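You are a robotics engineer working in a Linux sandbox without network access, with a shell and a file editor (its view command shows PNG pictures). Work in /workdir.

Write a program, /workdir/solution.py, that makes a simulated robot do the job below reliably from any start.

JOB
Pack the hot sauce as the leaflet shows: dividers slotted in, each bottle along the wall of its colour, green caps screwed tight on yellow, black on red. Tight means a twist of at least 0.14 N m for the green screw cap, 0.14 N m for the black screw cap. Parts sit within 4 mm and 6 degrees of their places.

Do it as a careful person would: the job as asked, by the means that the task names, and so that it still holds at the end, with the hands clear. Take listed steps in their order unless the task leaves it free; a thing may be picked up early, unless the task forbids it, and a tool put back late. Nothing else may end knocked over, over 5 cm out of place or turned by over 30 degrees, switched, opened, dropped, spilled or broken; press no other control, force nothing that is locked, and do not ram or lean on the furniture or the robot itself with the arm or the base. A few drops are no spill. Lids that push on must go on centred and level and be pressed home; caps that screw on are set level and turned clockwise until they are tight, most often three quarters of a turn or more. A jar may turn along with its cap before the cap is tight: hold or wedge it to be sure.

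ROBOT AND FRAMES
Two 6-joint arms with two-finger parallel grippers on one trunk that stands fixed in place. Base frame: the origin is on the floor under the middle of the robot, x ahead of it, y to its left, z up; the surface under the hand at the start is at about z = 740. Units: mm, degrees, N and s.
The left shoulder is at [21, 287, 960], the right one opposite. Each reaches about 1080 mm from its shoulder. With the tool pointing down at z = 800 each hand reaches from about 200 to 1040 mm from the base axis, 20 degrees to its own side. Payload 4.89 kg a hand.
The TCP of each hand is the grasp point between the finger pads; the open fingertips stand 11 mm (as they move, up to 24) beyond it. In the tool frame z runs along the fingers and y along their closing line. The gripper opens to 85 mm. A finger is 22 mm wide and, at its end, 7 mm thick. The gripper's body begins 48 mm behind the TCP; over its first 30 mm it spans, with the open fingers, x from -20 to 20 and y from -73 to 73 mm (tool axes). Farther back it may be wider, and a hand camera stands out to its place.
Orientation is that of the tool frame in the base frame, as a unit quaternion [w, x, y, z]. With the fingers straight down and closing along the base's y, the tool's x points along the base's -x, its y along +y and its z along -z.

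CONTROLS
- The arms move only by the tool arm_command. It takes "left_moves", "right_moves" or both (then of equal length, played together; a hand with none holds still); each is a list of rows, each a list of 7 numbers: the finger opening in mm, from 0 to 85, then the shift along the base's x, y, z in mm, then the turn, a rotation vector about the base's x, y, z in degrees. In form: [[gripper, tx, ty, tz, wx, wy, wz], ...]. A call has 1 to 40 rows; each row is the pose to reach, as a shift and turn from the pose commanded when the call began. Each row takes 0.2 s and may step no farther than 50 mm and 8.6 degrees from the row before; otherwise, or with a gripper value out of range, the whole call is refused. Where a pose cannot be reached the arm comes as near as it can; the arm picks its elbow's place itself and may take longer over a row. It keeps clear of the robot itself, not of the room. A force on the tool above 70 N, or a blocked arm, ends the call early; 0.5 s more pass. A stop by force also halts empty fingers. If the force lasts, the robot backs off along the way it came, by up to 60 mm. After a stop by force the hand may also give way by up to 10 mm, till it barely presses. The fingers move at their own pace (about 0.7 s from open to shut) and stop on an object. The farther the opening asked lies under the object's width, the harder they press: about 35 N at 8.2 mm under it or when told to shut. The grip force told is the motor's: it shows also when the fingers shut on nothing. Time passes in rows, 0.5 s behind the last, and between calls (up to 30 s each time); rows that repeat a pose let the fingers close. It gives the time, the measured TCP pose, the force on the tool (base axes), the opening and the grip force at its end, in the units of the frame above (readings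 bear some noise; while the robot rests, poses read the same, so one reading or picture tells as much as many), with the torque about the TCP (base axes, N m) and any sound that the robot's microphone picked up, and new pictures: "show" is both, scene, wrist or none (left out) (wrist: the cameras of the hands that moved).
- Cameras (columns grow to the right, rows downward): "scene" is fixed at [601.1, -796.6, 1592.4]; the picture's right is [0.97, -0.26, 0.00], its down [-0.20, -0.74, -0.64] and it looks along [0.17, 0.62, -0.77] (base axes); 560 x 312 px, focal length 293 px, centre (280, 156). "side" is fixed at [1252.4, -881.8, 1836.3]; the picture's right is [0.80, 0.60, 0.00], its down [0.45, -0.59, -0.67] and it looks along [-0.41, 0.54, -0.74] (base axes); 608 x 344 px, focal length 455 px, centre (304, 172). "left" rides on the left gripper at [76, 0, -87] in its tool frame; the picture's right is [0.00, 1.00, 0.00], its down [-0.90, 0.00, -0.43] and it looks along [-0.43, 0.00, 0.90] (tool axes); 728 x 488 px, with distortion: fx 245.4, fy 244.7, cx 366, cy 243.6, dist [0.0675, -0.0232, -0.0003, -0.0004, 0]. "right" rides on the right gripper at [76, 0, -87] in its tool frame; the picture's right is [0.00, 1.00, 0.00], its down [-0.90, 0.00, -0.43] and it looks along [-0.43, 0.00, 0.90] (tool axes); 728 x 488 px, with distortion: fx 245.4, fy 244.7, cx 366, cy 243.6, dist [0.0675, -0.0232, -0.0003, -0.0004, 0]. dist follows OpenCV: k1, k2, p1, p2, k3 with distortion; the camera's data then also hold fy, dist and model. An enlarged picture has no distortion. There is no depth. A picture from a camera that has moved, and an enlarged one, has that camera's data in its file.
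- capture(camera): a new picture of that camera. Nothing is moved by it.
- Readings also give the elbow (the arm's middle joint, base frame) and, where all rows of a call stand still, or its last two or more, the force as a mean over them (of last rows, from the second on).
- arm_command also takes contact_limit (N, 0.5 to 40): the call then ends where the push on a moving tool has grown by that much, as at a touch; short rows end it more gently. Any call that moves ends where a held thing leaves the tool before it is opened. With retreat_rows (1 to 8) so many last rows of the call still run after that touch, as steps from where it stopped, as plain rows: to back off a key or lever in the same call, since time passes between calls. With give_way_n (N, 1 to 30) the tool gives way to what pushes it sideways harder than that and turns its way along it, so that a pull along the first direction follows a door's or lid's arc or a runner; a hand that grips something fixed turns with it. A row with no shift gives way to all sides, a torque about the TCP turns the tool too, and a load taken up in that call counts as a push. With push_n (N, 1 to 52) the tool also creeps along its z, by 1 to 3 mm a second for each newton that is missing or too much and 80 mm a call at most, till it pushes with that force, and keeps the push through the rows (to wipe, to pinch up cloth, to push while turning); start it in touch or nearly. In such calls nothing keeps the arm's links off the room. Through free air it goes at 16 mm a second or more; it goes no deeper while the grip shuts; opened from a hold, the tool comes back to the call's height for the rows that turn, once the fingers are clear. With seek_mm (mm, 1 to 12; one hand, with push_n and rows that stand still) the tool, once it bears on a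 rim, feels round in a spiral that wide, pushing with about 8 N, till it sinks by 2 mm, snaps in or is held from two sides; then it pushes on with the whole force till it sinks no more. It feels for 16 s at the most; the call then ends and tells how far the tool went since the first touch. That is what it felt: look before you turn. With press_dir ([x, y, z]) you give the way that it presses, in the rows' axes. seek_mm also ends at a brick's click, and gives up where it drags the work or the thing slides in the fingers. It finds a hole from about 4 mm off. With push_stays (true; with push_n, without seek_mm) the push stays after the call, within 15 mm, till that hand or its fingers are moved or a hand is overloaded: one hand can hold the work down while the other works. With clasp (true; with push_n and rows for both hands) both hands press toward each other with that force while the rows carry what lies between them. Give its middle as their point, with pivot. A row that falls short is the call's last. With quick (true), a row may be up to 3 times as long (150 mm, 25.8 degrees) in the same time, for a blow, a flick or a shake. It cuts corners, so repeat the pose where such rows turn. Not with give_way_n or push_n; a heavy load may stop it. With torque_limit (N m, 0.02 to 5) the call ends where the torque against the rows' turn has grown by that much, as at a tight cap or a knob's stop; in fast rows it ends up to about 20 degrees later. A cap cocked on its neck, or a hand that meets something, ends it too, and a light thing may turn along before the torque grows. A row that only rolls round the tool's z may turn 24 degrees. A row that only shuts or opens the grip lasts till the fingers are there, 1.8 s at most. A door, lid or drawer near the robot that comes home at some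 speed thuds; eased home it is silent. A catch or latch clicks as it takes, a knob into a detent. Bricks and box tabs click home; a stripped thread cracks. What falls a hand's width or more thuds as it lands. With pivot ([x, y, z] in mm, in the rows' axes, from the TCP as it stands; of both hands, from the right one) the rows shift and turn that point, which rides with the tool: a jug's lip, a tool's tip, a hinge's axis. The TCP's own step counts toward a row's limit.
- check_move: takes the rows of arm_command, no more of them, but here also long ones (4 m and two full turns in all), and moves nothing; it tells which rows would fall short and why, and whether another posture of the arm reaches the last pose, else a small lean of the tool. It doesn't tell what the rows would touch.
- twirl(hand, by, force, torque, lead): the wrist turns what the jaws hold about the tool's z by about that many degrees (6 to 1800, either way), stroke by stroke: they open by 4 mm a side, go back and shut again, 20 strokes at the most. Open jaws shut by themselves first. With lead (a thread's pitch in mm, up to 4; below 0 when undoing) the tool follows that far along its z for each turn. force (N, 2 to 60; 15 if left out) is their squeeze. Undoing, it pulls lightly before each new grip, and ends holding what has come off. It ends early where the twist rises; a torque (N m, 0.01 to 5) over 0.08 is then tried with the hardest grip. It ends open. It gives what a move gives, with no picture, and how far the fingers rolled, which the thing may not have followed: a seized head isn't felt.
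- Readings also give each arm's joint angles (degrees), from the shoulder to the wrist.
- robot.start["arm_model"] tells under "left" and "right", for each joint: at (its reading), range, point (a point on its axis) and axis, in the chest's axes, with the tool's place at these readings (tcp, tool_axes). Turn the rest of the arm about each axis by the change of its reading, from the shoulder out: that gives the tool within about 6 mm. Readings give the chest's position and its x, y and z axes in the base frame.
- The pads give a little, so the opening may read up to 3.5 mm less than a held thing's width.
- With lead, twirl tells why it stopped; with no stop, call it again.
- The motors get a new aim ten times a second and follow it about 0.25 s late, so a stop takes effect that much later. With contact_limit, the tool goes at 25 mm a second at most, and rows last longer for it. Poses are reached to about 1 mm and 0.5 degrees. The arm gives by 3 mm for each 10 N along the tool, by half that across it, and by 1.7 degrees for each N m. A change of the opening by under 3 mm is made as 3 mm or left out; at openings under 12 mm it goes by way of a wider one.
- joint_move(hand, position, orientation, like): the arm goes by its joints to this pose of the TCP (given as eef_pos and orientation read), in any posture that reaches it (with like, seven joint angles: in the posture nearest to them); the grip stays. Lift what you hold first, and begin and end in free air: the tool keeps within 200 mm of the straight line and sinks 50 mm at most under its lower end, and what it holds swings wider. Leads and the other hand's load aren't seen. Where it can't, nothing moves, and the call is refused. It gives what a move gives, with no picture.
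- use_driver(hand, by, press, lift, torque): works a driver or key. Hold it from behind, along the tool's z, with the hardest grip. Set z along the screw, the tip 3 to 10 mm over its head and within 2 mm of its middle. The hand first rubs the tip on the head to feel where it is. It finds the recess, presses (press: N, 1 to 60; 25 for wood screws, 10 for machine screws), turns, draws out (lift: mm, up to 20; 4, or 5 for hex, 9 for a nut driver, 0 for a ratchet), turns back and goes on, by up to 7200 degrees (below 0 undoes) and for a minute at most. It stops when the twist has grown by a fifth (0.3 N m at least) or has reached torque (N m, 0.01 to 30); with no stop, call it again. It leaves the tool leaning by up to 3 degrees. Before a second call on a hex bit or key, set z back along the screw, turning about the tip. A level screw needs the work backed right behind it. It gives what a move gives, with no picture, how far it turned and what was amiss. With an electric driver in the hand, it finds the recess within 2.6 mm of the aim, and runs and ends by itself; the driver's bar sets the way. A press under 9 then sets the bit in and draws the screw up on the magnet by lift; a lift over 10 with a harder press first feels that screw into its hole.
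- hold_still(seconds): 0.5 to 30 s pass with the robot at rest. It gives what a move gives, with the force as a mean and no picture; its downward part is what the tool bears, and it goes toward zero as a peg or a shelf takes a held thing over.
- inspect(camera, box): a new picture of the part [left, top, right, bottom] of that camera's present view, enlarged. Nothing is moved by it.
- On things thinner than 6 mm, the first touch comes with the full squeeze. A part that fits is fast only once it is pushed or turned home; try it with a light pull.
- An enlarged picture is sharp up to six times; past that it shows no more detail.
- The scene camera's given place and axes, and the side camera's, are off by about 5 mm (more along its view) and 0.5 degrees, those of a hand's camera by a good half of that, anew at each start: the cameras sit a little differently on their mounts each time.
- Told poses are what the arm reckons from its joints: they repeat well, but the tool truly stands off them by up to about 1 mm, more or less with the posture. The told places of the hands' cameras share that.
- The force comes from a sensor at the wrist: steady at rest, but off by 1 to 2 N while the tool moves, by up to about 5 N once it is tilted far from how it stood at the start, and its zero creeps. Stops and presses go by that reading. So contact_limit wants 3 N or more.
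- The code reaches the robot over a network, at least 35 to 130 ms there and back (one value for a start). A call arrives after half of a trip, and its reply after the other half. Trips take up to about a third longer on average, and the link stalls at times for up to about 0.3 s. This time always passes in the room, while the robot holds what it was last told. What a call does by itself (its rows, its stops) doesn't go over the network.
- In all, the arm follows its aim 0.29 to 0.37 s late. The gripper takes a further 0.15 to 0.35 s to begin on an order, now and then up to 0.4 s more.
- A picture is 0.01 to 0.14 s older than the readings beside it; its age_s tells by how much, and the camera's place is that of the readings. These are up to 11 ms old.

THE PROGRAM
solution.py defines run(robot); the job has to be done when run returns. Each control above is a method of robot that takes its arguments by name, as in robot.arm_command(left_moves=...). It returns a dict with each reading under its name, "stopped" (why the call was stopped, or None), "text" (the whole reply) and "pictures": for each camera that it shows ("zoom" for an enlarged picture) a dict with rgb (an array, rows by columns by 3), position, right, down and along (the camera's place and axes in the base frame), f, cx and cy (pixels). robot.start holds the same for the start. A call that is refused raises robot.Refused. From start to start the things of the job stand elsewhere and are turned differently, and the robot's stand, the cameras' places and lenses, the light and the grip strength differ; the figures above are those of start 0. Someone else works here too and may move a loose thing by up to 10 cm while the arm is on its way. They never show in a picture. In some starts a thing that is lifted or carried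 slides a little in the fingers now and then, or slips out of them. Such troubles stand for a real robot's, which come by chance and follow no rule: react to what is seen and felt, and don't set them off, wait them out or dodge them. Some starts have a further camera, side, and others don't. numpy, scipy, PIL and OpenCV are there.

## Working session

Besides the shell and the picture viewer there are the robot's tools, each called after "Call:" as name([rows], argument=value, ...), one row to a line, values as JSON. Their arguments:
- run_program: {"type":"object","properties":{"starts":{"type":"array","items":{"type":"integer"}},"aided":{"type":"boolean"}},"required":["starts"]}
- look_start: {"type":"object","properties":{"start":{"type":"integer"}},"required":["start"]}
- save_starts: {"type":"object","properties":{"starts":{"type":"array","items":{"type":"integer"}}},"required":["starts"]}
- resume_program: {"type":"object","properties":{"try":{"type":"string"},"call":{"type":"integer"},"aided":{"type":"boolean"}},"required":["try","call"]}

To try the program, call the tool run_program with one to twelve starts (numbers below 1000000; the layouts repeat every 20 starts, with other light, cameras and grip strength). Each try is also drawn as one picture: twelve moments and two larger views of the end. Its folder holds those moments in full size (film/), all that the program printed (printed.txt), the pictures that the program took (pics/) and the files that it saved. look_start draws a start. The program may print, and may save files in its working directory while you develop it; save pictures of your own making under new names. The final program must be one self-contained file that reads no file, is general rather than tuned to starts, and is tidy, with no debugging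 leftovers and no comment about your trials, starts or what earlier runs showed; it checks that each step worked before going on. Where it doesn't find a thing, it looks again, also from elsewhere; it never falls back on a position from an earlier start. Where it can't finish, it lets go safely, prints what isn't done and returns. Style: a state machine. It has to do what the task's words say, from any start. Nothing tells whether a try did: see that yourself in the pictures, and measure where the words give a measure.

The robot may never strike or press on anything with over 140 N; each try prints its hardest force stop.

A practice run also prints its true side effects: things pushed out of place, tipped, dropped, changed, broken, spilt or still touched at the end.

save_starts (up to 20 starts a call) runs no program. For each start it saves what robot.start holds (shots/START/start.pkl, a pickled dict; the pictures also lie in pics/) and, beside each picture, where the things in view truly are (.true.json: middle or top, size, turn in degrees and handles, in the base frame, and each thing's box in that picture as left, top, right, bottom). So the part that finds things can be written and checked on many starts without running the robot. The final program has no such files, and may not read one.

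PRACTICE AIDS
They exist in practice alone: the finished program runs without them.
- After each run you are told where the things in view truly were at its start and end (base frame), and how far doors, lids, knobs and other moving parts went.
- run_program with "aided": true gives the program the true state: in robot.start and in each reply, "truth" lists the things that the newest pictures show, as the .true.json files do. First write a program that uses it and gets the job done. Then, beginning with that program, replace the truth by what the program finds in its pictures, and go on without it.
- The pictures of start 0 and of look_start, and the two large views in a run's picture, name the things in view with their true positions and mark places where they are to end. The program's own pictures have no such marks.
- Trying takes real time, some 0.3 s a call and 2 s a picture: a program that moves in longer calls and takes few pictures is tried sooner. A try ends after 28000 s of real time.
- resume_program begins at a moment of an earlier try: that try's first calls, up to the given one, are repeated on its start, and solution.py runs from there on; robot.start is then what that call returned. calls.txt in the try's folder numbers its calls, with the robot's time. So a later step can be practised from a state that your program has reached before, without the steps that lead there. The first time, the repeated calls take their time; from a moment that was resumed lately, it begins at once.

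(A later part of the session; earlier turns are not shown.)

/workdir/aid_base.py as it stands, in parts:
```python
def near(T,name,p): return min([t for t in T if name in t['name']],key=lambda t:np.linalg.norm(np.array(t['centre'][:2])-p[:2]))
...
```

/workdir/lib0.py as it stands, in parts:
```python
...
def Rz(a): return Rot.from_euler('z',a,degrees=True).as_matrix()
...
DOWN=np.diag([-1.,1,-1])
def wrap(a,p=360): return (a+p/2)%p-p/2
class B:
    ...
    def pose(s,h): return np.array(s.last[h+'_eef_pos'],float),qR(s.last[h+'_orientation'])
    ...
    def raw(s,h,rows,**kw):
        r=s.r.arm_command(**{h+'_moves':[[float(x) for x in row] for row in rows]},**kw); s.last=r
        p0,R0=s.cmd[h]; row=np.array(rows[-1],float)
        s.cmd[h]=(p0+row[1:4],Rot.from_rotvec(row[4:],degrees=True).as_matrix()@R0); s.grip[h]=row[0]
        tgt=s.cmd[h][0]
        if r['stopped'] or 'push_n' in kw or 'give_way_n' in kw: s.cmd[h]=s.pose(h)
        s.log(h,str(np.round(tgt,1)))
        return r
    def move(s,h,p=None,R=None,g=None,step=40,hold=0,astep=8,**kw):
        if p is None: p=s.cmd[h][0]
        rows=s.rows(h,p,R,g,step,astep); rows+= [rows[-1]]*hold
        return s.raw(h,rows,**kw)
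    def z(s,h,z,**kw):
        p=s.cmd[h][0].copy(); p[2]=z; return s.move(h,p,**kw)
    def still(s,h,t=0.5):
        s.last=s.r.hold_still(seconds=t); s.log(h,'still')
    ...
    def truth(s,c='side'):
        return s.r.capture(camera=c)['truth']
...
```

```bash
cd /workdir; R=runs/008_start6; cat $R/printed.txt | cut -c1-250 | sed -E 's/^r \[[^]]*\] //' | awk 'NR<=52'; echo ...; cat $R/printed.txt | cut -c1-250 | sed -E 's/^r \[[^]]*\] //' | awk 'NR>=58 && NR<=72'
```

```text
at [416.5, -5.4, 1000.2] F [0.2, -0.2, -0.2] T [0.03, 0.03, 0.01] op 44.8 0.2 j6 35.1 t 184.5 
r still at [416.8, -5.1, 1000.2] F [0.5, -0.1, 0.3] T [0.03, 0.06, 0.01] op 44.8 0.1 j6 35.1 t 185.6 
at [417.1, -4.9, 899.4] F [-0.1, -0.2, 0.4] T [0.02, -0.01, 0.01] op 44.8 0.0 j6 35.1 t 187.2 
at [416.7, -5.1, 849.0] F [-0.2, 0.1, 0.3] T [-0.02, -0.04, 0.01] op 44.8 0.1 j6 35.1 t 188.5 
at [417.1, -4.7, 766.0] F [-0.2, 0.1, 0.5] T [-0.01, -0.04, 0.01] op 44.8 0.1 j6 35.1 t 190.2 
at [417.1, -4.7, 766.1] F [-0.1, 0.0, 0.3] T [-0.01, -0.02, 0.01] op 29.0 40.4 j6 35.1 t 191.9 
at [416.5, -5.5, 959.3] F [-0.3, -0.2, -0.5] T [0.03, -0.05, -0.01] op 29.0 40.5 j6 35.1 t 193.6 
at [583.9, -37.1, 959.5] F [-0.4, 0.3, -0.5] T [-0.06, -0.05, -0.02] op 29.0 40.9 j6 -145.6 t 199.1 
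[583.0, -37.0]
at [582.8, -36.7, 919.9] F [0.0, -0.1, 0.7] T [0.0, 0.0, 0.0] op 29.0 40.7 j6 -145.5 t 200.7 
at [583.0, -36.8, 903.8] F [-0.3, -0.1, 0.8] T [-0.01, -0.02, 0.02] op 29.0 41.1 j6 -145.5 t 203.5 stopped in row 11 (right hand): the force on the tool changed by as much as was asked; the commanded pose now lies on the row's line
at [583.2, -36.6, 901.3] F [-0.8, 0.0, 6.4] T [-0.07, 0.09, 0.02] op 29.0 40.3 j6 154.5 t 207.6 
at [583.2, -36.6, 901.4] F [0.2, -0.1, 0.6] T [-0.01, 0.03, -0.01] op 38.1 0.0 j6 154.5 t 209.7 
at [582.8, -36.9, 898.0] F [0.2, -0.5, -0.2] T [0.05, 0.01, 0.0] op 38.1 0.0 j6 -145.9 t 213.3 
at [582.8, -36.8, 898.0] F [0.1, -0.3, 0.1] T [0.06, -0.01, 0.0] op 29.7 40.8 j6 -145.8 t 214.8 
at [584.7, -36.2, 897.1] F [-2.8, -1.4, 32.7] T [-0.17, 0.13, 0.01] op 29.7 40.6 j6 -135.8 t 216.3 
at [584.6, -35.9, 896.2] F [-2.2, -1.8, 34.7] T [-0.15, 0.08, 0.02] op 29.7 41.3 j6 -125.8 t 217.8 
    [585.0, -36.0, 816.0] -45.0 [585.0, -36.0, 883.0] 83.0 0 [875.0, 892.0] rel 128.0
at [585.0, -35.7, 894.8] F [-2.1, -1.4, 32.7] T [-0.16, 0.11, 0.01] op 29.7 41.0 j6 -115.8 t 219.4 
at [585.2, -36.0, 893.7] F [-2.1, -0.8, 34.3] T [-0.1, 0.1, 0.01] op 29.7 41.0 j6 -105.8 t 220.9 
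    [585.0, -36.0, 816.0] -46.0 [586.0, -36.0, 883.0] 63.0 0 [874.0, 892.0] rel 109.0
at [585.5, -35.5, 893.1] F [-1.3, -0.1, 33.8] T [-0.1, 0.09, 0.01] op 29.0 41.2 j6 -95.8 t 222.4 
at [584.9, -35.5, 892.3] F [-0.1, -0.1, 34.3] T [-0.14, 0.17, 0.02] op 29.0 40.5 j6 -85.8 t 223.9 
    [585.0, -36.0, 816.0] -46.0 [585.0, -36.0, 883.0] 43.0 0 [874.0, 891.0] rel 89.0
at [585.2, -35.3, 891.4] F [-0.6, -0.2, 34.2] T [0.02, 0.13, 0.01] op 29.0 40.6 j6 -75.7 t 225.5 
at [585.2, -35.6, 890.6] F [-0.7, -0.6, 34.8] T [0.13, 0.08, 0.01] op 29.0 41.0 j6 -65.7 t 227.0 
    [586.0, -36.0, 816.0] -47.0 [585.0, -36.0, 883.0] 23.0 0 [874.0, 891.0] rel 70.0
at [585.4, -35.4, 888.9] F [-0.2, 0.2, 34.3] T [0.03, 0.06, 0.01] op 29.0 40.5 j6 -55.6 t 228.6 
at [585.2, -35.2, 888.2] F [0.1, 0.0, 34.7] T [0.04, 0.02, 0.0] op 29.0 40.9 j6 -45.6 t 230.1 
    [585.0, -36.0, 816.0] -47.0 [585.0, -36.0, 882.0] 3.0 0 [874.0, 891.0] rel 50.0
at [585.2, -35.4, 887.6] F [0.1, -0.5, 34.1] T [0.07, 0.01, 0.01] op 29.0 40.1 j6 -35.6 t 231.6 
at [585.6, -35.5, 886.4] F [-0.2, 0.1, 34.3] T [0.04, 0.1, 0.02] op 29.0 40.7 j6 -25.6 t 233.1 
    [586.0, -36.0, 816.0] -48.0 [585.0, -36.0, 882.0] -16.0 0 [874.0, 891.0] rel 32.0
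at [585.8, -35.2, 885.6] F [0.3, -0.4, 34.2] T [0.01, 0.06, 0.02] op 29.0 40.6 j6 -15.9 t 234.7 
at [585.7, -35.2, 884.9] F [-0.3, -0.3, 34.6] T [-0.02, -0.04, 0.01] op 29.0 41.0 j6 -5.7 t 236.2 
    [586.0, -35.0, 816.0] -49.0 [585.0, -35.0, 882.0] -36.0 0 [874.0, 891.0] rel 13.0
at [585.7, -35.1, 883.7] F [0.0, -0.9, 34.3] T [0.04, 0.01, 0.01] op 29.0 40.3 j6 4.5 t 237.7 
at [585.7, -35.3, 882.8] F [0.0, -0.3, 34.3] T [-0.07, -0.02, 0.02] op 29.0 41.1 j6 14.4 t 239.2 
    [585.0, -35.0, 816.0] -49.0 [585.0, -35.0, 882.0] -56.0 0 [873.0, 890.0] rel -7.0
at [585.7, -35.5, 882.3] F [0.7, -0.6, 34.1] T [0.0, -0.06, 0.02] op 29.0 40.5 j6 24.4 t 240.8 
at [585.9, -35.5, 882.1] F [-0.5, -0.8, 35.3] T [-0.23, 0.04, 0.02] op 29.0 40.4 j6 34.2 t 242.3 
    [586.0, -35.0, 816.0] -50.0 [586.0, -35.0, 882.0] -75.0 0 [873.0, 890.0] rel -25.0
at [585.6, -35.7, 881.6] F [-0.4, -1.3, 35.2] T [-0.12, 0.01, 0.03] op 29.0 41.3 j6 44.1 t 243.9 
at [585.9, -35.5, 881.5] F [-0.3, -1.6, 34.5] T [-0.13, 0.04, 0.06] op 29.0 41.0 j6 54.3 t 245.4 
    [586.0, -35.0, 816.0] -58.0 [586.0, -35.0, 882.0] -95.0 0 [873.0, 890.0] rel -37.0
at [585.9, -35.6, 881.4] F [-0.6, -1.0, 34.9] T [-0.22, 0.05, 0.02] op 29.0 41.4 j6 64.5 t 247.0 
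at [585.8, -35.6, 881.3] F [-0.1, -0.7, 35.4] T [-0.24, 0.15, 0.02] op 29.0 41.4 j6 74.3 t 248.5 
    [586.0, -35.0, 816.0] -62.0 [586.0, -35.0, 882.0] -115.0 0 [873.0, 890.0] rel -53.0
at [585.9, -35.8, 881.2] F [0.1, -0.9, 34.7] T [-0.23, 0.14, 0.04] op 29.0 40.8 j6 84.2 t 250.0 
at [586.1, -36.0, 881.1] F [-0.1, -1.4, 34.5] T [-0.16, 0.1, 0.05] op 29.0 41.3 j6 94.2 t 251.5 
    [586.0, -35.0, 816.0] -77.0 [586.0, -36.0, 881.0] -135.0 1 [873.0, 890.0] rel -58.0
at [586.2, -36.1, 881.7] F [-0.2, -0.1, -0.3] T [0.01, -0.04, 0.0] op 39.9 0.1 j6 94.3 t 253.7 
...
at [397.2, -60.1, 900.2] F [-0.1, -0.8, -0.5] T [0.1, -0.03, 0.0] op 45.1 0.0 j6 31.5 t 262.1 
at [397.1, -60.0, 850.2] F [0.0, 0.0, 0.1] T [-0.01, -0.01, 0.01] op 45.1 0.0 j6 31.5 t 263.5 
at [397.3, -59.9, 766.8] F [0.3, 0.1, 0.1] T [-0.03, 0.04, 0.01] op 45.1 0.0 j6 31.5 t 265.2 
at [397.3, -60.0, 767.0] F [0.4, 0.2, 0.1] T [-0.04, 0.05, 0.01] op 0.0 25.8 j6 31.5 t 267.1 
at [396.8, -60.2, 960.1] F [0.2, -0.1, -0.4] T [0.01, 0.03, 0.0] op 0.0 25.2 j6 31.5 t 268.7 
at [555.0, 60.9, 960.1] F [-0.5, -0.4, -0.1] T [0.04, -0.07, 0.0] op 0.0 24.8 j6 -137.2 t 274.2 
[557.0, 63.0]
at [557.5, 62.9, 920.5] F [-0.3, -0.3, 0.4] T [0.04, -0.04, 0.01] op 0.0 25.6 j6 -137.1 t 275.8 
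at [557.6, 62.8, 910.5] F [-0.1, 0.2, 1.3] T [-0.04, -0.02, 0.01] op 0.0 25.5 j6 -137.1 t 278.0 stopped in row 8 (right hand): the force on the tool changed by as much as was asked; the commanded pose now lies on the row's line, as
at [557.4, 63.0, 910.4] F [0.5, -0.2, 6.3] T [-0.14, -0.08, 0.04] op 0.0 24.9 j6 163.3 t 283.7 
at [557.6, 63.2, 910.5] F [-0.2, -0.1, -0.2] T [0.0, -0.03, 0.0] op 38.1 0.1 j6 163.4 t 285.8 
at [557.1, 63.0, 907.1] F [0.1, -0.2, -0.2] T [0.02, 0.01, 0.0] op 38.1 0.2 j6 -136.9 t 289.5 
at [557.1, 63.0, 907.1] F [0.0, -0.1, -0.2] T [0.03, -0.01, 0.01] op 21.7 40.8 j6 -136.8 t 291.0 
at [558.4, 64.8, 903.3] F [-5.1, -0.9, 37.3] T [-0.09, -0.04, -0.01] op 21.7 40.2 j6 -126.9 t 292.5 
at [559.3, 65.0, 890.4] F [-2.9, -1.4, 37.3] T [-0.23, 0.16, 0.09] op 21.7 40.4 j6 -116.9 t 293.9 
```

```bash
cd /workdir; R=runs/008_start6; cat $R/printed.txt | cut -c1-200 | sed -E 's/^r \[[^]]*\] //' | awk 'NR>=73 && NR<=106' | sed -E 's/op .* j6/j6/'; ls $R
```

```text
    [559.0, 65.0, 817.0] 6.0 [587.0, -35.0, 882.0] -136.0 0 [873.0, 891.0] rel -142.0
at [559.5, 65.3, 890.0] F [-3.7, -0.2, 49.0] T [-0.37, 0.22, 0.2] j6 -107.1 t 295.5 
at [559.8, 65.6, 889.9] F [-3.4, -2.0, 51.1] T [-0.29, 0.25, 0.23] j6 -97.0 t 297.0 
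    [560.0, 66.0, 817.0] -11.0 [587.0, -34.0, 882.0] -136.0 0 [873.0, 891.0] rel -125.0
at [560.6, 65.2, 889.4] F [-1.7, -0.4, 50.0] T [-0.38, 0.49, 0.16] j6 -87.1 t 298.6 
at [560.6, 64.0, 889.0] F [-0.7, -3.4, 48.3] T [-0.11, 0.36, 0.19] j6 -77.2 t 300.1 
    [560.0, 66.0, 816.0] -18.0 [586.0, -34.0, 882.0] -136.0 0 [873.0, 891.0] rel -118.0
at [559.8, 63.7, 888.4] F [-2.9, -5.1, 49.9] T [-0.22, 0.55, 0.17] j6 -67.2 t 301.6 
at [558.7, 64.0, 888.7] F [-5.6, -6.4, 50.2] T [-0.02, 0.54, 0.25] j6 -57.2 t 303.1 
    [559.0, 67.0, 816.0] -33.0 [586.0, -33.0, 882.0] -137.0 0 [873.0, 891.0] rel -104.0
at [558.4, 64.3, 888.6] F [-7.0, -6.2, 50.3] T [0.06, 0.54, 0.18] j6 -47.2 t 304.8 
at [558.3, 65.0, 888.5] F [-7.8, -4.1, 48.4] T [0.1, 0.41, 0.19] j6 -37.3 t 306.3 
    [559.0, 68.0, 816.0] -52.0 [586.0, -32.0, 882.0] -138.0 0 [873.0, 891.0] rel -86.0
at [558.4, 65.3, 888.4] F [-7.2, -2.6, 50.6] T [0.16, 0.4, 0.19] j6 -27.3 t 307.8 
at [558.8, 66.0, 888.5] F [-7.5, -2.7, 49.7] T [0.26, 0.21, 0.14] j6 -17.2 t 309.3 
    [561.0, 69.0, 816.0] -72.0 [587.0, -32.0, 882.0] -139.0 0 [873.0, 891.0] rel -67.0
at [559.3, 66.7, 888.6] F [-6.2, 0.6, 48.8] T [0.35, 0.07, 0.14] j6 -7.0 t 310.9 
at [560.9, 66.8, 888.4] F [-1.0, 2.7, 50.2] T [0.05, -0.06, 0.16] j6 3.0 t 312.4 
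    [564.0, 69.0, 816.0] -92.0 [587.0, -32.0, 882.0] -139.0 0 [873.0, 890.0] rel -47.0
at [561.5, 66.2, 888.5] F [0.2, -0.4, 50.4] T [0.11, -0.12, 0.2] j6 12.8 t 313.9 
at [562.0, 65.8, 888.5] F [1.0, -1.1, 50.3] T [-0.11, -0.18, 0.21] j6 23.1 t 315.4 
    [566.0, 67.0, 816.0] -112.0 [586.0, -32.0, 882.0] -139.0 0 [873.0, 891.0] rel -27.0
at [561.8, 65.9, 888.5] F [1.0, -1.1, 50.5] T [-0.08, -0.2, 0.19] j6 33.0 t 317.0 
at [561.8, 66.4, 888.5] F [3.0, 3.8, 48.0] T [-0.09, -0.21, 0.18] j6 43.0 t 318.6 
    [566.0, 66.0, 816.0] -132.0 [586.0, -32.0, 882.0] -139.0 0 [873.0, 890.0] rel -7.0
at [561.9, 66.5, 888.5] F [2.7, 3.9, 50.5] T [-0.28, -0.22, 0.23] j6 52.8 t 320.2 
at [562.3, 67.4, 888.3] F [2.9, 3.5, 50.4] T [-0.22, -0.24, 0.26] j6 62.8 t 321.7 
    [566.0, 66.0, 816.0] -151.0 [585.0, -32.0, 882.0] -140.0 0 [873.0, 890.0] rel 11.0
at [562.6, 67.5, 888.3] F [3.5, 3.8, 50.1] T [-0.14, -0.18, 0.41] j6 72.5 t 323.2 
at [562.5, 67.6, 888.4] F [4.2, 4.4, 50.3] T [-0.15, -0.06, 0.32] j6 82.7 t 324.7 
    [565.0, 65.0, 816.0] -171.0 [585.0, -33.0, 882.0] -140.0 0 [873.0, 890.0] rel 31.0
at [562.7, 67.3, 888.4] F [5.9, 4.1, 50.0] T [-0.23, -0.05, 0.39] j6 92.3 t 326.3 
at [562.5, 67.2, 888.4] F [5.7, 5.1, 50.0] T [-0.25, 0.03, 0.32] j6 102.5 t 327.8 
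    [564.0, 64.0, 816.0] 170.0 [583.0, -34.0, 882.0] -140.0 0 [873.0, 890.0] rel 50.0
c_done0.pkl
c_done0.png
c_done1.pkl
c_done1.png
c_done2.pkl
c_done2.png
calls.txt
film
film.png
pics
printed.txt
solution.py
```

```bash
cd /workdir
cat lib0.py aid_base.py > solution.py; cat >> solution.py <<'E'
def rel(b,bp,tag=''):
    T=b.truth('right'); B_=near(T,'bottle',np.array(bp)); C_=near(T,'cap',np.array(bp)); K=near(T,'carton',np.array(bp))
    print('   ##',tag,'B',B_['centre'],B_['yaw'],B_['tilt'],'C',C_['centre'],C_['yaw'],C_['tilt'],C_['foot_top_z'],'rel',wrap(C_['yaw']-B_['yaw']),'K',K['centre'],K['yaw'])
def sync(b,h): b.still(h); b.cmd[h]=(b.pose(h)[0],b.cmd[h][1])
def run(robot):
    b=B(robot)
    h='right'
    c=np.array([594,19.]); ex=Rz(106)[:2,0]; ey=Rz(106)[:2,1]
    for i,(cp,bp,push,lat,dirn) in enumerate([((417,-5),(584,-37),6,0,ex-ey),((443,-340),(632,-23),6,6,ex+ey),((397,-60),(555,61),4,6,-ex-ey)]):
        b.move(h,[*cp,1000],DOWN,g=45); sync(b,h)
        for k in range(3):
            cp=near(b.truth('right'),'cap',np.array(cp))['centre'][:2]
            b.move(h,[*cp,900-40*k],hold=1)
        b.z(h,740+3+23.6,step=20)
        b.move(h,g=0,hold=1)
        if b.last[h+'_opening']<20:
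            b.z(h,900); b.move(h,[433,-145,900],g=45);b.z(h,740+3+23.6,step=20); b.move(h,g=0,hold=1)
        b.z(h,960)
        b.move(h,[*bp,960],Rz(170)@DOWN,hold=2)
        T=b.truth('right'); bp=near(T,'bottle',np.array(bp))['centre'][:2]; print(bp)
        b.move(h,[*bp,920],hold=2); rel(b,bp,'before')
        b.z(h,895,step=2,contact_limit=5)
        b.raw(h,[[0,0,0,-2-3*20*k/360,0,0,-20*k] for k in range(1,16)],torque_limit=0.1); rel(b,bp,'first')
        b.raw(h,[[0,0,0,2,0,0,0]])
        b.move(h,g=38,hold=1)
        b.raw(h,[[38,0,0,0,0,0,20*k] for k in range(1,16)])
        b.move(h,g=0)
        b.raw(h,[[0,0,0,-2-3*20*k/360,0,0,-20*k] for k in range(1,8)],torque_limit=0.1); rel(b,bp,'second')
        b.raw(h,[[0,0,0,2-push,0,0,0]]*3)
        d=dirn/np.linalg.norm(dirn)
        for k in range(8 if lat else 0):
            f=-np.array(b.last[h+'_force'][:2])@d
            if f>lat-0.7: break
            s=d*min(1.5,(lat-f)*0.3)
            b.raw(h,[[0,*s,0,0,0,0]]*3)
        rel(b,bp,'wedged')
        for lim in (0.05,0.1,0.15,0.2,0.3,0.4,0.6):
            if b.last[h+'_joint angles'][6]>130:
                b.move(h,g=38,hold=1); sync(b,h)
                b.raw(h,[[38,0,0,0,0,0,20*k] for k in range(1,13)]); b.move(h,g=0); b.raw(h,[[0,0,0,-push,0,0,0]]*3)
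                for k in range(8 if lat else 0):
                    f=-np.array(b.last[h+'_force'][:2])@d
                    if f>lat-0.7: break
                    s=d*min(1.5,(lat-f)*0.3)
                    b.raw(h,[[0,*s,0,0,0,0]]*3)
            keep=b.cmd[h][0].copy()
            r=b.raw(h,[[0,0,0,0,0,0,-3*k] for k in range(1,21)],torque_limit=lim); rel(b,bp,f'lim {lim}')
            b.cmd[h]=(keep,b.cmd[h][1])
        b.move(h,g=40,hold=1); sync(b,h)
        b.z(h,1000)
        b.move(h,None,DOWN); rel(b,bp,'end')
E
```

```text
(no output)
```

Call:
resume_program(try="007_start6", call=85, aided=true)

```text
start 6: the program crashed; ended at 205 s after 17 calls; force stops 0; side effects: sauce cap3 is still touched; picture: runs/009_start6/film.png
truly, at the start (base frame, mm): sauce carton middle [594.0, 19.0, 777.0], turned 106.0 degrees; long divider middle [707.0, 250.0, 776.0], turned -90.0 degrees; short divider middle [665.0, 250.0, 776.0], turned -90.0 degrees; short divider middle [623.0, 250.0, 776.0], turned -90.0 degrees; yellow sauce bottle middle [436.0, -175.0, 810.0], turned -45.0 degrees; yellow sauce bottle middle [525.0, -406.0, 810.0], turned 22.0 degrees; yellow sauce bottle middle [737.0, -7.0, 810.0], turned -106.0 degrees; red sauce bottle middle [746.0, -432.0, 810.0], turned -36.0 degrees; red sauce bottle middle [729.0, -241.0, 810.0], turned 32.0 degrees; red sauce bottle middle [535.0, -249.0, 810.0], turned 85.0 degrees; green screw cap middle [403.0, 262.0, 748.0], turned 74.0 degrees; green screw cap middle [443.0, -340.0, 748.0], turned -49.0 degrees; green screw cap middle [554.0, 236.0, 748.0], turned -141.0 degrees; black screw cap middle [417.0, -5.0, 748.0], turned -127.0 degrees; black screw cap middle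 [397.0, -60.0, 748.0], turned -96.0 degrees; black screw cap middle [466.0, 343.0, 748.0], turned -4.0 degrees
truly, at the end (base frame, mm): sauce carton middle [594.0, 20.0, 777.0], turned 106.0 degrees; long divider middle [594.0, 20.0, 779.0], turned -74.0 degrees; short divider middle [601.0, -5.0, 779.0], turned 16.0 degrees; short divider middle [586.0, 44.0, 779.0], turned 16.0 degrees; yellow sauce bottle middle [632.0, -23.0, 817.0], turned -45.0 degrees; yellow sauce bottle middle [619.0, 26.0, 817.0], turned 22.0 degrees; yellow sauce bottle middle [605.0, 75.0, 817.0], turned -106.0 degrees; red sauce bottle middle [584.0, -37.0, 817.0], turned -35.0 degrees; red sauce bottle middle [569.0, 13.0, 817.0], turned 32.0 degrees; red sauce bottle middle [555.0, 61.0, 817.0], turned 84.0 degrees; green screw cap middle [403.0, 262.0, 748.0], turned 74.0 degrees; green screw cap middle [443.0, -340.0, 748.0], turned -49.0 degrees; green screw cap middle [554.0, 236.0, 748.0], turned -141.0 degrees; black screw cap middle [584.0, -37.0, 886.0], turned 42.0 degrees; black screw cap middle [397.0, -60.0, 748.0], turned -96.0 degrees; black screw cap middle [466.0, 343.0, 748.0], turned -4.0 degrees
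r [ 417.   -5. 1000.] at [416.3, -5.3, 999.8] F [-0.1, 0.0, 0.0] T [0.0, -0.01, 0.0] op 44.8 0.1 j6 35.1 t 184.4 
r still at [416.6, -5.1, 999.7] F [0.4, 0.1, 0.0] T [-0.01, 0.06, 0.0] op 44.8 0.0 j6 35.1 t 185.5 
r [417.  -5. 900.] at [417.1, -4.7, 900.0] F [0.2, -0.5, 0.3] T [0.08, 0.03, 0.01] op 44.8 0.1 j6 35.1 t 187.1 
r [417.  -5. 860.] at [416.7, -5.2, 859.9] F [-0.4, 0.0, 0.4] T [0.0, -0.04, 0.01] op 44.8 0.1 j6 35.1 t 188.3 
r [417.  -5. 820.] at [416.9, -4.6, 819.9] F [0.3, -0.2, 0.7] T [0.02, 0.04, 0.0] op 44.8 0.1 j6 35.1 t 189.4 
r [417.   -5.  766.6] at [416.9, -4.6, 766.5] F [-0.2, 0.0, 0.2] T [0.0, -0.05, 0.01] op 44.8 0.1 j6 35.1 t 190.7 
r [417.   -5.  766.6] at [417.0, -4.6, 766.5] F [-0.3, 0.0, 0.5] T [0.0, -0.05, 0.0] op 29.0 40.5 j6 35.1 t 192.4 
r [417.  -5. 960.] at [416.6, -5.1, 960.0] F [0.3, 0.0, -0.5] T [0.01, 0.03, 0.0] op 29.0 40.3 j6 35.1 t 194.1 
r [584. -37. 960.] at [583.9, -36.5, 960.0] F [-0.6, -0.5, -0.3] T [0.06, -0.08, 0.0] op 29.0 41.1 j6 -145.7 t 199.6 
[583.0, -37.0]
r [583. -37. 920.] at [583.4, -36.8, 919.8] F [0.1, -0.6, 0.2] T [0.07, 0.01, 0.01] op 29.0 40.6 j6 -145.7 t 201.2 
   ## before B [583.0, -37.0, 817.0] -36.0 0 C [584.0, -37.0, 906.0] 42.0 0 [897.0, 914.0] rel 78.0 K [594.0, 20.0, 777.0] 106.0
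r [583. -37. 895.] at [583.0, -36.9, 900.1] F [0.7, 0.3, 1.8] T [-0.03, 0.12, 0.0] op 29.0 40.3 j6 -145.6 t 204.4 stopped in row 13 (right hand): the force on the tool changed by as much as was asked; the commanded pose now lies on the row's line, as far along as the tool got
Traceback (most recent call last):
  File "solution.py", line 119, in run
    b.raw(h,[[0,0,0,-2-3*20*k/360,0,0,-20*k] for k in range(1,16)],torque_limit=0.1); rel(b,bp,'first')
    ~~~~~^^^^^^^^^^^^^^^^^^^^^^^^^^^^^^^^^^^^^^^^^^^^^^^^^^^^^^^^^^^^^^^^^^^^^^^^^^^
  File "solution.py", line 31, in raw
    r=s.r.arm_command(**{h+'_moves':[[float(x) for x in row] for row in rows]},**kw); s.last=r
Refused: row 1 steps farther than a row can; nothing moved
```

```bash
cd /workdir; python3 - <<'E'
s=open('solution.py').read()
s=s.replace("b.raw(h,[[0,0,0,-2-3*20*k/360,0,0,-20*k] for k in range(1,16)],torque_limit=0.1)","b.raw(h,[[0,0,0,-4,0,0,-20*k] for k in range(0,16)],torque_limit=0.1)")
s=s.replace("b.raw(h,[[0,0,0,2,0,0,0]])","b.raw(h,[[0,0,0,1.5,0,0,0]])")
s=s.replace("b.raw(h,[[0,0,0,-2-3*20*k/360,0,0,-20*k] for k in range(1,8)],torque_limit=0.1)","b.raw(h,[[0,0,0,-3.2,0,0,-20*k] for k in range(0,8)],torque_limit=0.1)")
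open('solution.py','w').write(s)
E
```

```text
(no output)
```

Call:
resume_program(try="007_start6", call=85, aided=true)

```text
start 6: the program ran to its end; ended at 503 s after 186 calls; force stops 0; side effects: none; picture: runs/010_start6/film.png
truly, at the start (base frame, mm): sauce carton middle [594.0, 19.0, 777.0], turned 106.0 degrees; long divider middle [707.0, 250.0, 776.0], turned -90.0 degrees; short divider middle [665.0, 250.0, 776.0], turned -90.0 degrees; short divider middle [623.0, 250.0, 776.0], turned -90.0 degrees; yellow sauce bottle middle [436.0, -175.0, 810.0], turned -45.0 degrees; yellow sauce bottle middle [525.0, -406.0, 810.0], turned 22.0 degrees; yellow sauce bottle middle [737.0, -7.0, 810.0], turned -106.0 degrees; red sauce bottle middle [746.0, -432.0, 810.0], turned -36.0 degrees; red sauce bottle middle [729.0, -241.0, 810.0], turned 32.0 degrees; red sauce bottle middle [535.0, -249.0, 810.0], turned 85.0 degrees; green screw cap middle [403.0, 262.0, 748.0], turned 74.0 degrees; green screw cap middle [443.0, -340.0, 748.0], turned -49.0 degrees; green screw cap middle [554.0, 236.0, 748.0], turned -141.0 degrees; black screw cap middle [417.0, -5.0, 748.0], turned -127.0 degrees; black screw cap middle [397.0, -60.0, 748.0], turned -96.0 degrees; black screw cap middle [466.0, 343.0, 748.0], turned -4.0 degrees
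truly, at the end (base frame, mm): sauce carton middle [604.0, 18.0, 777.0], turned 102.0 degrees; long divider middle [604.0, 17.0, 779.0], turned -78.0 degrees; short divider middle [609.0, -8.0, 779.0], turned 12.0 degrees; short divider middle [598.0, 42.0, 779.0], turned 12.0 degrees; yellow sauce bottle middle [639.0, -28.0, 817.0], turned -36.0 degrees; yellow sauce bottle middle [629.0, 22.0, 817.0], turned 18.0 degrees; yellow sauce bottle middle [618.0, 73.0, 817.0], turned -110.0 degrees; red sauce bottle middle [589.0, -39.0, 817.0], turned -18.0 degrees; red sauce bottle middle [579.0, 13.0, 817.0], turned 28.0 degrees; red sauce bottle middle [570.0, 64.0, 817.0], turned 147.0 degrees; green screw cap middle [403.0, 262.0, 748.0], turned 74.0 degrees; green screw cap middle [407.0, -425.0, 748.0], turned -47.0 degrees; green screw cap middle [554.0, 236.0, 748.0], turned -141.0 degrees; black screw cap middle [589.0, -39.0, 882.0], turned -100.0 degrees; black screw cap middle [570.0, 64.0, 882.0], turned -33.0 degrees; black screw cap middle [466.0, 343.0, 748.0], turned -4.0 degrees
 at [566.2, 59.0, 896.4] F [-3.3, -0.2, 8.3] T [0.03, 0.19, 0.01] op 29.0 40.5 j6 -64.9 t 469.1 
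r [566.9  59.8 895.6] at [566.6, 58.2, 896.5] F [-3.7, 1.0, 8.5] T [0.13, 0.22, 0.02] op 29.0 41.2 j6 -65.1 t 470.4 
r [567.5  59.5 895.6] at [567.5, 58.1, 896.7] F [-5.4, 0.7, 8.3] T [0.18, 0.26, 0.0] op 29.0 40.7 j6 -65.2 t 471.7 
r [567.8  59.4 895.6] at [567.7, 58.1, 896.6] F [-4.8, 0.8, 8.1] T [0.16, 0.24, -0.01] op 29.0 40.5 j6 -65.1 t 472.9 
r [568.1  59.2 895.6] at [567.9, 58.1, 896.6] F [-4.4, 0.9, 8.1] T [0.14, 0.2, -0.02] op 29.0 40.6 j6 -65.1 t 474.3 
r [568.6  58.9 895.6] at [568.6, 57.8, 896.5] F [-4.6, 1.9, 7.9] T [0.19, 0.19, -0.03] op 29.0 41.5 j6 -65.2 t 475.6 
r [568.9  58.8 895.6] at [569.4, 57.8, 896.6] F [-5.8, 1.4, 8.3] T [0.13, 0.29, -0.01] op 29.0 41.0 j6 -65.2 t 476.8 
r [568.9  58.8 895.6] at [568.1, 58.0, 896.6] F [-0.8, -0.4, -0.5] T [-0.16, 0.11, -0.01] op 29.0 40.8 j6 -34.1 t 481.0 stopped in row 13 (right hand): the torque grew by the amount asked; the commanded pose is now the measured one
   ## lim 0.2 B [568.0, 63.0, 817.0] -34.0 1 C [570.0, 62.0, 882.0] 147.0 1 [873.0, 891.0] rel -179.0 K [602.0, 20.0, 777.0] 103.0
r [568.9  58.8 895.6] at [567.4, 59.2, 896.8] F [-4.4, 2.8, 2.1] T [0.33, 0.26, 0.07] op 29.0 40.4 j6 25.8 t 485.8 
   ## lim 0.3 B [570.0, 62.0, 818.0] -94.0 2 C [572.0, 60.0, 882.0] 86.0 2 [873.0, 892.0] rel -180.0 K [603.0, 20.0, 777.0] 102.0
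r [568.9  58.8 895.6] at [568.3, 59.6, 897.4] F [-0.2, 3.6, 1.0] T [0.26, 0.02, 0.02] op 29.0 41.2 j6 85.8 t 490.6 
   ## lim 0.4 B [570.0, 61.0, 818.0] -155.0 4 C [571.0, 56.0, 883.0] 26.0 4 [873.0, 892.0] rel -179.0 K [603.0, 19.0, 777.0] 102.0
r [568.9  58.8 895.6] at [567.8, 59.2, 897.3] F [-1.3, 2.7, 2.0] T [0.19, 0.19, 0.07] op 29.0 41.1 j6 145.8 t 495.3 
   ## lim 0.6 B [568.0, 59.0, 818.0] 145.0 4 C [566.0, 55.0, 883.0] -34.0 4 [873.0, 892.0] rel -179.0 K [604.0, 18.0, 777.0] 102.0
r [568.9  58.8 895.6] at [569.0, 57.8, 896.3] F [0.1, -0.2, -0.1] T [0.01, 0.02, 0.0] op 39.9 0.0 j6 146.4 t 496.9 
r still at [569.0, 57.8, 896.3] F [-0.1, 0.1, 0.1] T [-0.02, -0.01, -0.01] op 39.9 0.1 j6 146.4 t 498.0 
r [ 569.    57.8 1000. ] at [568.3, 58.0, 1000.2] F [-0.4, 0.0, -0.7] T [-0.01, -0.05, -0.01] op 39.9 0.1 j6 146.4 t 499.3 
r [ 569.    57.8 1000. ] at [568.6, 58.2, 1000.1] F [-0.3, -0.1, -0.3] T [-0.01, -0.05, 0.01] op 39.9 0.1 j6 32.3 t 503.0 
   ## end B [570.0, 64.0, 817.0] 147.0 0 C [570.0, 64.0, 882.0] -33.0 0 [873.0, 890.0] rel -180.0 K [604.0, 18.0, 777.0] 102.0
```

```bash
cd /workdir; R=$(ls -d runs/* | tail -1); echo $R; cat $R/printed.txt | sed -E 's/^r \[[^]]*\] //; s/op .* j6/j6/; s/\(right hand\): //; s/; the commanded.*//; s/\.0\b//g' | cut -c1-170 | sed -n '11,100p'
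```

```text
runs/010_start6
at [582.9, -36.8, 920.1] F [0.6, 0, 0.4] T [-0.01, 0.08, 0.01] j6 -145.6 t 201.2 
   ## before B [583, -37, 817] -36 0 C [583, -37, 902] 43 0 [894, 911] rel 79 K [594, 20, 777] 106
at [582.8, -36.9, 904] F [0.2, 0, 0.9] T [-0.01, 0.03, 0.01] j6 -145.6 t 203.9 stopped in row 10 the force on the tool changed by as much as was asked
at [583.2, -36.8, 901.9] F [0.4, -0.7, 5] T [0, 0.07, 0.04] j6 154.2 t 208.9 
   ## first B [584, -36, 817] -56 0 C [584, -36, 884] 103 0 [875, 892] rel 159 K [594, 20, 777] 106
at [583.2, -36.8, 902] F [0.5, 0.2, 0.5] T [-0.03, 0.02, 0.02] j6 154.3 t 209.9 
at [583.2, -36.8, 902] F [0.1, 0.1, -0.1] T [-0.02, 0.01, 0.01] j6 154.3 t 211.4 
at [583.3, -36.8, 901.4] F [0.3, -0.1, 0.3] T [0.01, 0.02, 0.01] j6 -145.7 t 215.1 
at [583.3, -36.7, 901.5] F [0.2, 0.2, 0.2] T [0.01, 0, 0.02] j6 -145.6 t 216.6 
at [583, -36.1, 900.3] F [0.9, 0.7, 3.7] T [0.14, -0.08, 0.01] j6 -6 t 218.9 
   ## second B [583, -36, 817] -73 0 C [583, -36, 883] -37 0 [874, 891] rel 36 K [594, 20, 777] 106
at [583.4, -35.8, 900.2] F [-1.2, -0.9, 12.3] T [-0.01, 0.09, 0.01] j6 -5.9 t 220.3 
   ## wedged B [583, -36, 817] -74 0 C [583, -36, 883] -37 0 [874, 891] rel 37 K [594, 20, 777] 106
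at [583.1, -36.2, 899.8] F [-0.1, 0.4, 10.4] T [-0.05, -0.01, 0.04] j6 54.3 t 227.8 
   ## lim 0.05 B [583, -36, 817] -75 0 C [583, -36, 882] -97 0 [874, 891] rel -22 K [594, 20, 777] 106
at [582.9, -36.4, 899.3] F [-1.1, -0.6, 11.3] T [-0.05, 0.1, 0.07] j6 114.3 t 232.7 
   ## lim 0.1 B [583, -36, 817] -77 0 C [583, -36, 882] -157 0 [873, 890] rel -80 K [594, 20, 777] 106
at [583.4, -37.1, 899.1] F [0.3, -0.2, 10.6] T [-0.07, 0.06, 0.06] j6 174.2 t 237.5 
   ## lim 0.15 B [584, -37, 817] -136 0 C [584, -37, 882] 143 0 [873, 890] rel -81 K [595, 20, 777] 106
at [583.2, -37.2, 899.2] F [0, -0.1, -0.2] T [0.01, 0, -0.01] j6 174.4 t 239.3 
r still at [583.2, -37.2, 899.2] F [0, 0.2, -0.2] T [-0.04, 0, 0] j6 174.4 t 240.4 
at [582.7, -36.8, 894.6] F [-0.2, -0.4, 0] T [0.06, -0.03, 0.01] j6 -65.8 t 243.5 
at [582.8, -36.8, 894.6] F [-0.2, -0.3, 0.2] T [0.05, -0.08, 0.01] j6 -65.8 t 245.3 
at [583.6, -36.4, 894.4] F [0.4, -1.4, 11.9] T [-0.03, 0.21, 0.01] j6 -65.8 t 246.6 
at [583.9, -35.9, 894.2] F [-0.4, 0.3, 11.9] T [0.1, -0.05, 0.1] j6 -6 t 253.7 
   ## lim 0.2 B [584, -36, 817] 166 0 C [584, -36, 882] 83 0 [873, 890] rel -83 K [595, 20, 777] 106
at [583.8, -36.3, 894.2] F [-0.5, -0.5, 12.5] T [-0.06, 0.11, 0.12] j6 54.1 t 258.5 
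   ## lim 0.3 B [584, -36, 817] 106 0 C [584, -36, 882] 23 0 [873, 890] rel -83 K [595, 20, 777] 106
at [583.8, -36.9, 894.2] F [-0.8, -0.5, 12.8] T [-0.07, 0.12, 0.11] j6 114.1 t 263.3 
   ## lim 0.4 B [584, -36, 817] 46 0 C [584, -37, 882] -37 0 [873, 890] rel -83 K [595, 20, 777] 106
at [583.9, -36.9, 894.2] F [-0.5, -0.5, 12.5] T [-0.08, 0.12, 0.1] j6 174.2 t 268 
   ## lim 0.6 B [584, -37, 817] -14 0 C [584, -37, 882] -97 0 [873, 890] rel -83 K [595, 21, 777] 105
at [583.9, -36.9, 894.4] F [0.1, -0.1, -0.2] T [0.01, 0.02, 0] j6 174.4 t 270 
r still at [583.9, -36.9, 894.4] F [0, -0.4, -0.1] T [0.06, 0.01, 0] j6 174.4 t 271.1 
at [582.7, -36.6, 993.7] F [-0.1, 0.5, -0.8] T [-0.09, -0.02, 0] j6 174.5 t 272.4 
at [582.8, -37.1, 994] F [-0.2, -0.1, 0.1] T [0.03, -0.02, 0] j6 23.9 t 276.9 
   ## end B [584, -37, 817] -14 0 C [584, -37, 882] -97 0 [873, 890] rel -83 K [595, 21, 777] 105
at [441.6, -339.7, 993.8] F [-0.4, -0.2, 0] T [0.02, -0.05, 0] j6 -8.8 t 279.4 
r still at [442, -339.5, 993.9] F [0.3, 0.2, -0.4] T [-0.03, 0.04, 0] j6 -8.6 t 280.5 
at [442.8, -340.2, 900.2] F [0.4, 0.2, -0.4] T [-0.04, 0.05, 0] j6 -8.7 t 282.1 
at [443.1, -340.3, 860.1] F [0.3, 0.1, 0.3] T [-0.03, 0.04, 0.01] j6 -8.7 t 283.3 
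at [442.9, -340.3, 820.1] F [0, 0, -0.2] T [-0.01, -0.01, 0] j6 -8.7 t 284.4 
at [442.9, -340.2, 766.8] F [0, 0, 0] T [0, 0, 0.02] j6 -8.7 t 285.9 
at [442.7, -340.2, 766.7] F [0.1, -0.4, -0.2] T [0.05, 0.01, 0.02] j6 -8.7 t 287.6 
at [442.9, -340.3, 900.5] F [-0.1, -0.1, -0.6] T [0, -0.03, -0.01] j6 -8.7 t 289.1 
at [432.9, -145.4, 900.3] F [-0.3, -0.4, 0.4] T [0.06, -0.05, 0.02] j6 19.4 t 290.8 
at [433.6, -145.3, 766.9] F [-0.2, 0.2, -0.2] T [-0.03, -0.02, 0] j6 19.3 t 292.9 
at [433.6, -145.4, 767] F [-0.1, -0.1, 0.2] T [0.01, -0.01, 0] j6 19.3 t 294.6 
at [432.9, -145.8, 959.7] F [-0.3, 0, -0.6] T [0, -0.06, 0] j6 19.3 t 296.2 
at [632.4, -23.2, 960.1] F [-0.3, -0.4, 0.2] T [0.04, -0.04, 0] j6 -146.5 t 301.8 
[632, -22]
at [631.9, -22.3, 920] F [-0.6, -0.1, 0.5] T [0.01, -0.08, 0.01] j6 -146.4 t 303.3 
   ## before B [632, -22, 817] -46 0 C [584, -37, 882] -97 0 [873, 890] rel -51 K [595, 21, 777] 105
at [631.8, -22.4, 910.6] F [-0.3, -0.3, 0.5] T [0.03, -0.03, 0.01] j6 -146.4 t 305.4 stopped in row 7 the force on the tool changed by as much as was asked
at [632.7, -22.5, 910.4] F [0.8, -2.2, 9.2] T [-0.09, 0.07, 0.05] j6 153.7 t 311.7 
   ## first B [630, -20, 817] -68 0 C [584, -36, 882] -97 0 [873, 890] rel -29 K [595, 21, 777] 105
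at [632.6, -22.3, 910.4] F [1.2, -2.2, 5.9] T [-0.1, -0.01, 0.03] j6 153.8 t 312.6 
at [632.5, -22.4, 910.5] F [0, 0.1, -0.4] T [-0.01, -0.01, 0.01] j6 153.9 t 314.7 
at [632.4, -22.3, 908] F [0.2, -0.4, 0.1] T [0.05, 0.03, -0.01] j6 -146.7 t 318.4 
at [632.4, -22.2, 908.1] F [0.2, -0.3, 0.4] T [-0.01, 0, -0.01] j6 -146.6 t 319.7 
at [632.5, -22, 907.9] F [-0.8, -0.4, 5.9] T [-0.04, 0.06, 0.03] j6 -6.5 t 323.2 
   ## second B [634, -21, 817] 152 0 C [584, -36, 882] -97 0 [873, 890] rel 111 K [595, 21, 777] 105
at [632.6, -22, 907.8] F [-0.6, -0.6, 13.8] T [0.02, 0.11, 0] j6 -6.5 t 324.6 
at [632.5, -21.3, 907.6] F [0.1, -1.7, 13.6] T [0.05, -0.02, 0.01] j6 -6.3 t 326 
at [631.8, -20.9, 907.7] F [1.5, -1.7, 13.6] T [0.03, -0.14, -0.01] j6 -6.2 t 327.3 
at [631, -20.5, 907.6] F [2.4, -1.4, 13] T [-0.07, -0.17, -0.01] j6 -6.1 t 328.6 
at [630.2, -20.2, 908.1] F [2.2, -1.5, 13.1] T [-0.08, -0.29, -0.01] j6 -6 t 329.8 
at [629.6, -19.6, 908] F [2.6, -1.9, 12.7] T [-0.16, -0.29, -0.01] j6 -5.8 t 331.1 
at [628.7, -19.5, 907.9] F [2.8, -1.7, 12.8] T [-0.14, -0.29, -0.01] j6 -5.8 t 332.4 
at [627.8, -19.1, 908] F [3, -2.2, 12.9] T [-0.16, -0.26, 0] j6 -5.7 t 333.7 
at [627.7, -19, 907.9] F [2.6, -2.1, 12.7] T [-0.14, -0.21, 0] j6 -5.8 t 335 
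   ## wedged B [630, -19, 817] 152 1 C [583, -35, 882] -97 0 [873, 890] rel 111 K [594, 22, 777] 105
at [628.2, -19.3, 908] F [0.4, -0.1, 1.1] T [0.06, -0.06, 0.01] j6 -0.4 t 336.3 stopped in row 4 the torque grew by the amount asked
   ## lim 0.05 B [630, -20, 817] 147 1 C [583, -35, 882] -97 0 [873, 890] rel 116 K [594, 22, 777] 105
at [628.1, -19.3, 908] F [1.5, 1.1, 0] T [0.14, -0.12, 0.01] j6 59.3 t 341.1 
   ## lim 0.1 B [630, -21, 817] 87 1 C [583, -35, 882] -97 0 [873, 890] rel 176 K [594, 22, 777] 105
at [627.1, -19.2, 908.9] F [-0.4, 0.8, 2.4] T [0.02, 0.11, 0.02] j6 119.2 t 346.6 
   ## lim 0.15 B [629, -22, 817] 28 2 C [582, -35, 882] -97 0 [873, 890] rel -125 K [593, 22, 777] 105
at [627.7, -19.9, 909.5] F [-0.6, 2, 4.1] T [0.39, 0.09, 0.02] j6 175.2 t 351.4 right hand out of reach, approached as far as the arm can: row 20 (row 20: joint 6 at its 
   ## lim 0.2 B [628, -21, 818] -29 2 C [582, -35, 882] -97 0 [873, 890] rel -68 K [593, 22, 777] 105
at [627.8, -19.9, 909.7] F [0.3, -0.1, -0.7] T [0.01, 0.04, -0.02] j6 175.3 t 353.4 
r still at [627.8, -19.9, 909.7] F [0.1, -0.2, -0.6] T [0.01, 0.01, -0.02] j6 175.3 t 354.5 
at [627.6, -20.7, 907.6] F [-0.2, -0.1, -0.5] T [0.01, -0.03, 0] j6 -64.6 t 357.6 
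at [627.7, -20.7, 907.8] F [0.2, 0, -0.3] T [-0.01, 0.06, 0.01] j6 -64.1 t 359.1 
at [627.2, -20.4, 910.9] F [-5, -0.7, 18.1] T [-0.01, 0.13, -0.01] j6 -64.2 t 360.4 
at [626.9, -19.3, 910.9] F [-3.2, -1.2, 17.3] T [-0.07, 0.03, 0.02] j6 -64.1 t 361.6 
at [625.9, -18.9, 910.5] F [-2.5, -1, 16.7] T [-0.13, 0.06, 0.03] j6 -64 t 362.9 
at [624.9, -19.1, 910.6] F [-2.9, -1.4, 17.1] T [-0.19, -0.01, 0.04] j6 -63.9 t 364.2 
at [623.6, -18.3, 910.4] F [-1.7, -2.5, 15] T [-0.14, 0.01, 0.04] j6 -63.8 t 365.6 
at [622.7, -17.9, 910.1] F [-1.5, -2.6, 14.8] T [-0.14, 0.02, 0.04] j6 -63.8 t 366.9 
```

```bash
cd /workdir; R=runs/010_start6; cat $R/printed.txt | sed -E 's/^r \[[^]]*\] //; s/op .* j6/j6/; s/\(right hand\): //; s/; the commanded.*//; s/\.0\b//g' | cut -c1-150 | tail -58 | head -46
```

```text
at [396.9, -60.4, 766.4] F [0, 0, 0.2] T [0, -0.01, 0] j6 31.4 t 400.9 
at [396.9, -60.4, 766.6] F [0.1, -0.2, 0.8] T [0.01, 0.01, 0] j6 31.4 t 402.6 
at [396.7, -60.5, 960.8] F [0, 0.1, -0.8] T [-0.03, 0, 0] j6 31.4 t 404.3 
at [554.6, 60.4, 960.3] F [-0.7, -0.2, 0] T [0, -0.11, -0.01] j6 -136.9 t 409.8 
[557, 65]
at [557, 64.6, 920.2] F [-0.4, -0.1, 0.2] T [0, -0.05, 0] j6 -136.7 t 411.3 
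   ## before B [557, 65, 817] 83 0 C [557, 65, 902] 71 0 [893, 910] rel -12 K [594, 22, 777] 105
at [557.3, 64.6, 904.4] F [-0.2, -0.3, 1.1] T [0, -0.01, 0] j6 -136.7 t 414.3 stopped in row 11 the force on the tool changed by as much as was asked
at [556.9, 65, 902.4] F [0.7, 0.1, 3.9] T [-0.01, 0.01, 0.01] j6 162.9 t 419.4 
   ## first B [557, 65, 817] 28 0 C [557, 65, 884] 131 0 [876, 893] rel 103 K [594, 23, 777] 105
at [557.2, 65, 902.4] F [0.3, -0.5, 2.5] T [0, 0.04, -0.01] j6 162.9 t 420.4 
at [557.1, 65, 902.1] F [-0.4, 0.2, -0.8] T [-0.04, -0.04, 0.01] j6 163.4 t 421.9 
at [557.3, 65, 901.9] F [-0.3, -0.1, -0.5] T [0, -0.04, 0] j6 -137 t 425.5 
at [557.3, 65, 901.8] F [-0.4, -0.7, -0.6] T [0.06, -0.05, 0] j6 -137 t 427 
at [556.7, 65.3, 900.8] F [-0.5, 0.1, 4.2] T [-0.03, 0, 0.02] j6 3 t 429.3 
   ## second B [557, 65, 817] 6 0 C [557, 65, 883] -9 0 [875, 892] rel -15 K [594, 23, 777] 105
at [557, 65.2, 900.8] F [-1.6, 0.3, 8.6] T [0.06, 0.03, -0.01] j6 3 t 430.7 
at [557.5, 65.1, 900.7] F [-1.9, 0.2, 8.3] T [0.09, 0.02, -0.01] j6 3 t 432 
at [558.1, 64.6, 900.7] F [-2.1, 1.4, 8.7] T [0.05, 0.1, -0.01] j6 2.8 t 433.3 
at [559.7, 64, 901.1] F [-2.8, 1.4, 8.5] T [0.1, 0.22, -0.01] j6 2.7 t 434.6 
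at [560.1, 63.7, 901.1] F [-2.7, 1.4, 8.3] T [0.16, 0.19, 0] j6 2.6 t 435.8 
at [561.1, 63.8, 900.9] F [-3.1, 1.2, 7.9] T [0.19, 0.16, 0.01] j6 2.5 t 437.1 
at [561.6, 63.3, 900.8] F [-3.3, 1.8, 7.9] T [0.15, 0.09, 0] j6 2.5 t 438.4 
at [562.4, 62.8, 900.9] F [-2.8, 1.7, 8.2] T [0.19, 0.2, 0] j6 2.4 t 439.7 
at [562.9, 62.5, 900.9] F [-3.4, 2.1, 8] T [0.15, 0.17, 0] j6 2.3 t 441 
   ## wedged B [562, 63, 817] 5 1 C [563, 63, 883] -9 1 [875, 892] rel -14 K [596, 22, 777] 105
at [563.3, 62.3, 900.4] F [-1.9, 0.6, 7.9] T [-0.08, 0.07, 0.02] j6 62.4 t 447.4 
   ## lim 0.05 B [563, 63, 817] 3 1 C [563, 62, 883] -69 1 [874, 892] rel -72 K [597, 21, 777] 104
at [563.4, 62.1, 899.9] F [-2, 0.8, 5.7] T [-0.18, 0.18, 0.02] j6 122.7 t 452.2 
   ## lim 0.1 B [563, 63, 817] 2 1 C [563, 62, 882] -129 1 [874, 891] rel -131 K [597, 21, 777] 104
at [564.2, 61.2, 899.5] F [-3.5, 2.6, 5.7] T [0.08, 0.1, 0.02] j6 175.2 t 457.6 right hand out of reach, approached as far as the arm can: row 19 (row
   ## lim 0.15 B [564, 62, 817] -11 1 C [564, 61, 882] 178 1 [873, 891] rel -171 K [598, 21, 777] 104
at [564.1, 61.4, 899.6] F [-0.8, -0.2, -0.3] T [0, -0.11, 0] j6 175.2 t 459.6 
r still at [564.1, 61.4, 899.6] F [-0.5, -0.2, -0.6] T [0.01, -0.07, 0] j6 175.2 t 460.6 
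at [564.8, 59.4, 896.2] F [-0.1, 0.1, 0.4] T [-0.02, -0.02, 0] j6 -64.8 t 463.8 
at [564.7, 59.4, 896.3] F [-0.6, -0.6, -0.1] T [0.08, 0, 0.01] j6 -64.7 t 465.2 
at [564.8, 59.6, 896.1] F [-1.6, -0.8, 7.8] T [-0.02, 0.06, 0] j6 -64.7 t 466.5 
at [566, 59, 896.4] F [-4.1, -0.2, 8.5] T [0.03, 0.17, 0.02] j6 -64.9 t 467.8 
at [566.2, 59, 896.4] F [-3.3, -0.2, 8.3] T [0.03, 0.19, 0.01] j6 -64.9 t 469.1 
at [566.6, 58.2, 896.5] F [-3.7, 1, 8.5] T [0.13, 0.22, 0.02] j6 -65.1 t 470.4 
at [567.5, 58.1, 896.7] F [-5.4, 0.7, 8.3] T [0.18, 0.26, 0] j6 -65.2 t 471.7 
at [567.7, 58.1, 896.6] F [-4.8, 0.8, 8.1] T [0.16, 0.24, -0.01] j6 -65.1 t 472.9 
at [567.9, 58.1, 896.6] F [-4.4, 0.9, 8.1] T [0.14, 0.2, -0.02] j6 -65.1 t 474.3 
at [568.6, 57.8, 896.5] F [-4.6, 1.9, 7.9] T [0.19, 0.19, -0.03] j6 -65.2 t 475.6 
at [569.4, 57.8, 896.6] F [-5.8, 1.4, 8.3] T [0.13, 0.29, -0.01] j6 -65.2 t 476.8 
at [568.1, 58, 896.6] F [-0.8, -0.4, -0.5] T [-0.16, 0.11, -0.01] j6 -34.1 t 481 stopped in row 13 the torque grew by the amount asked
```

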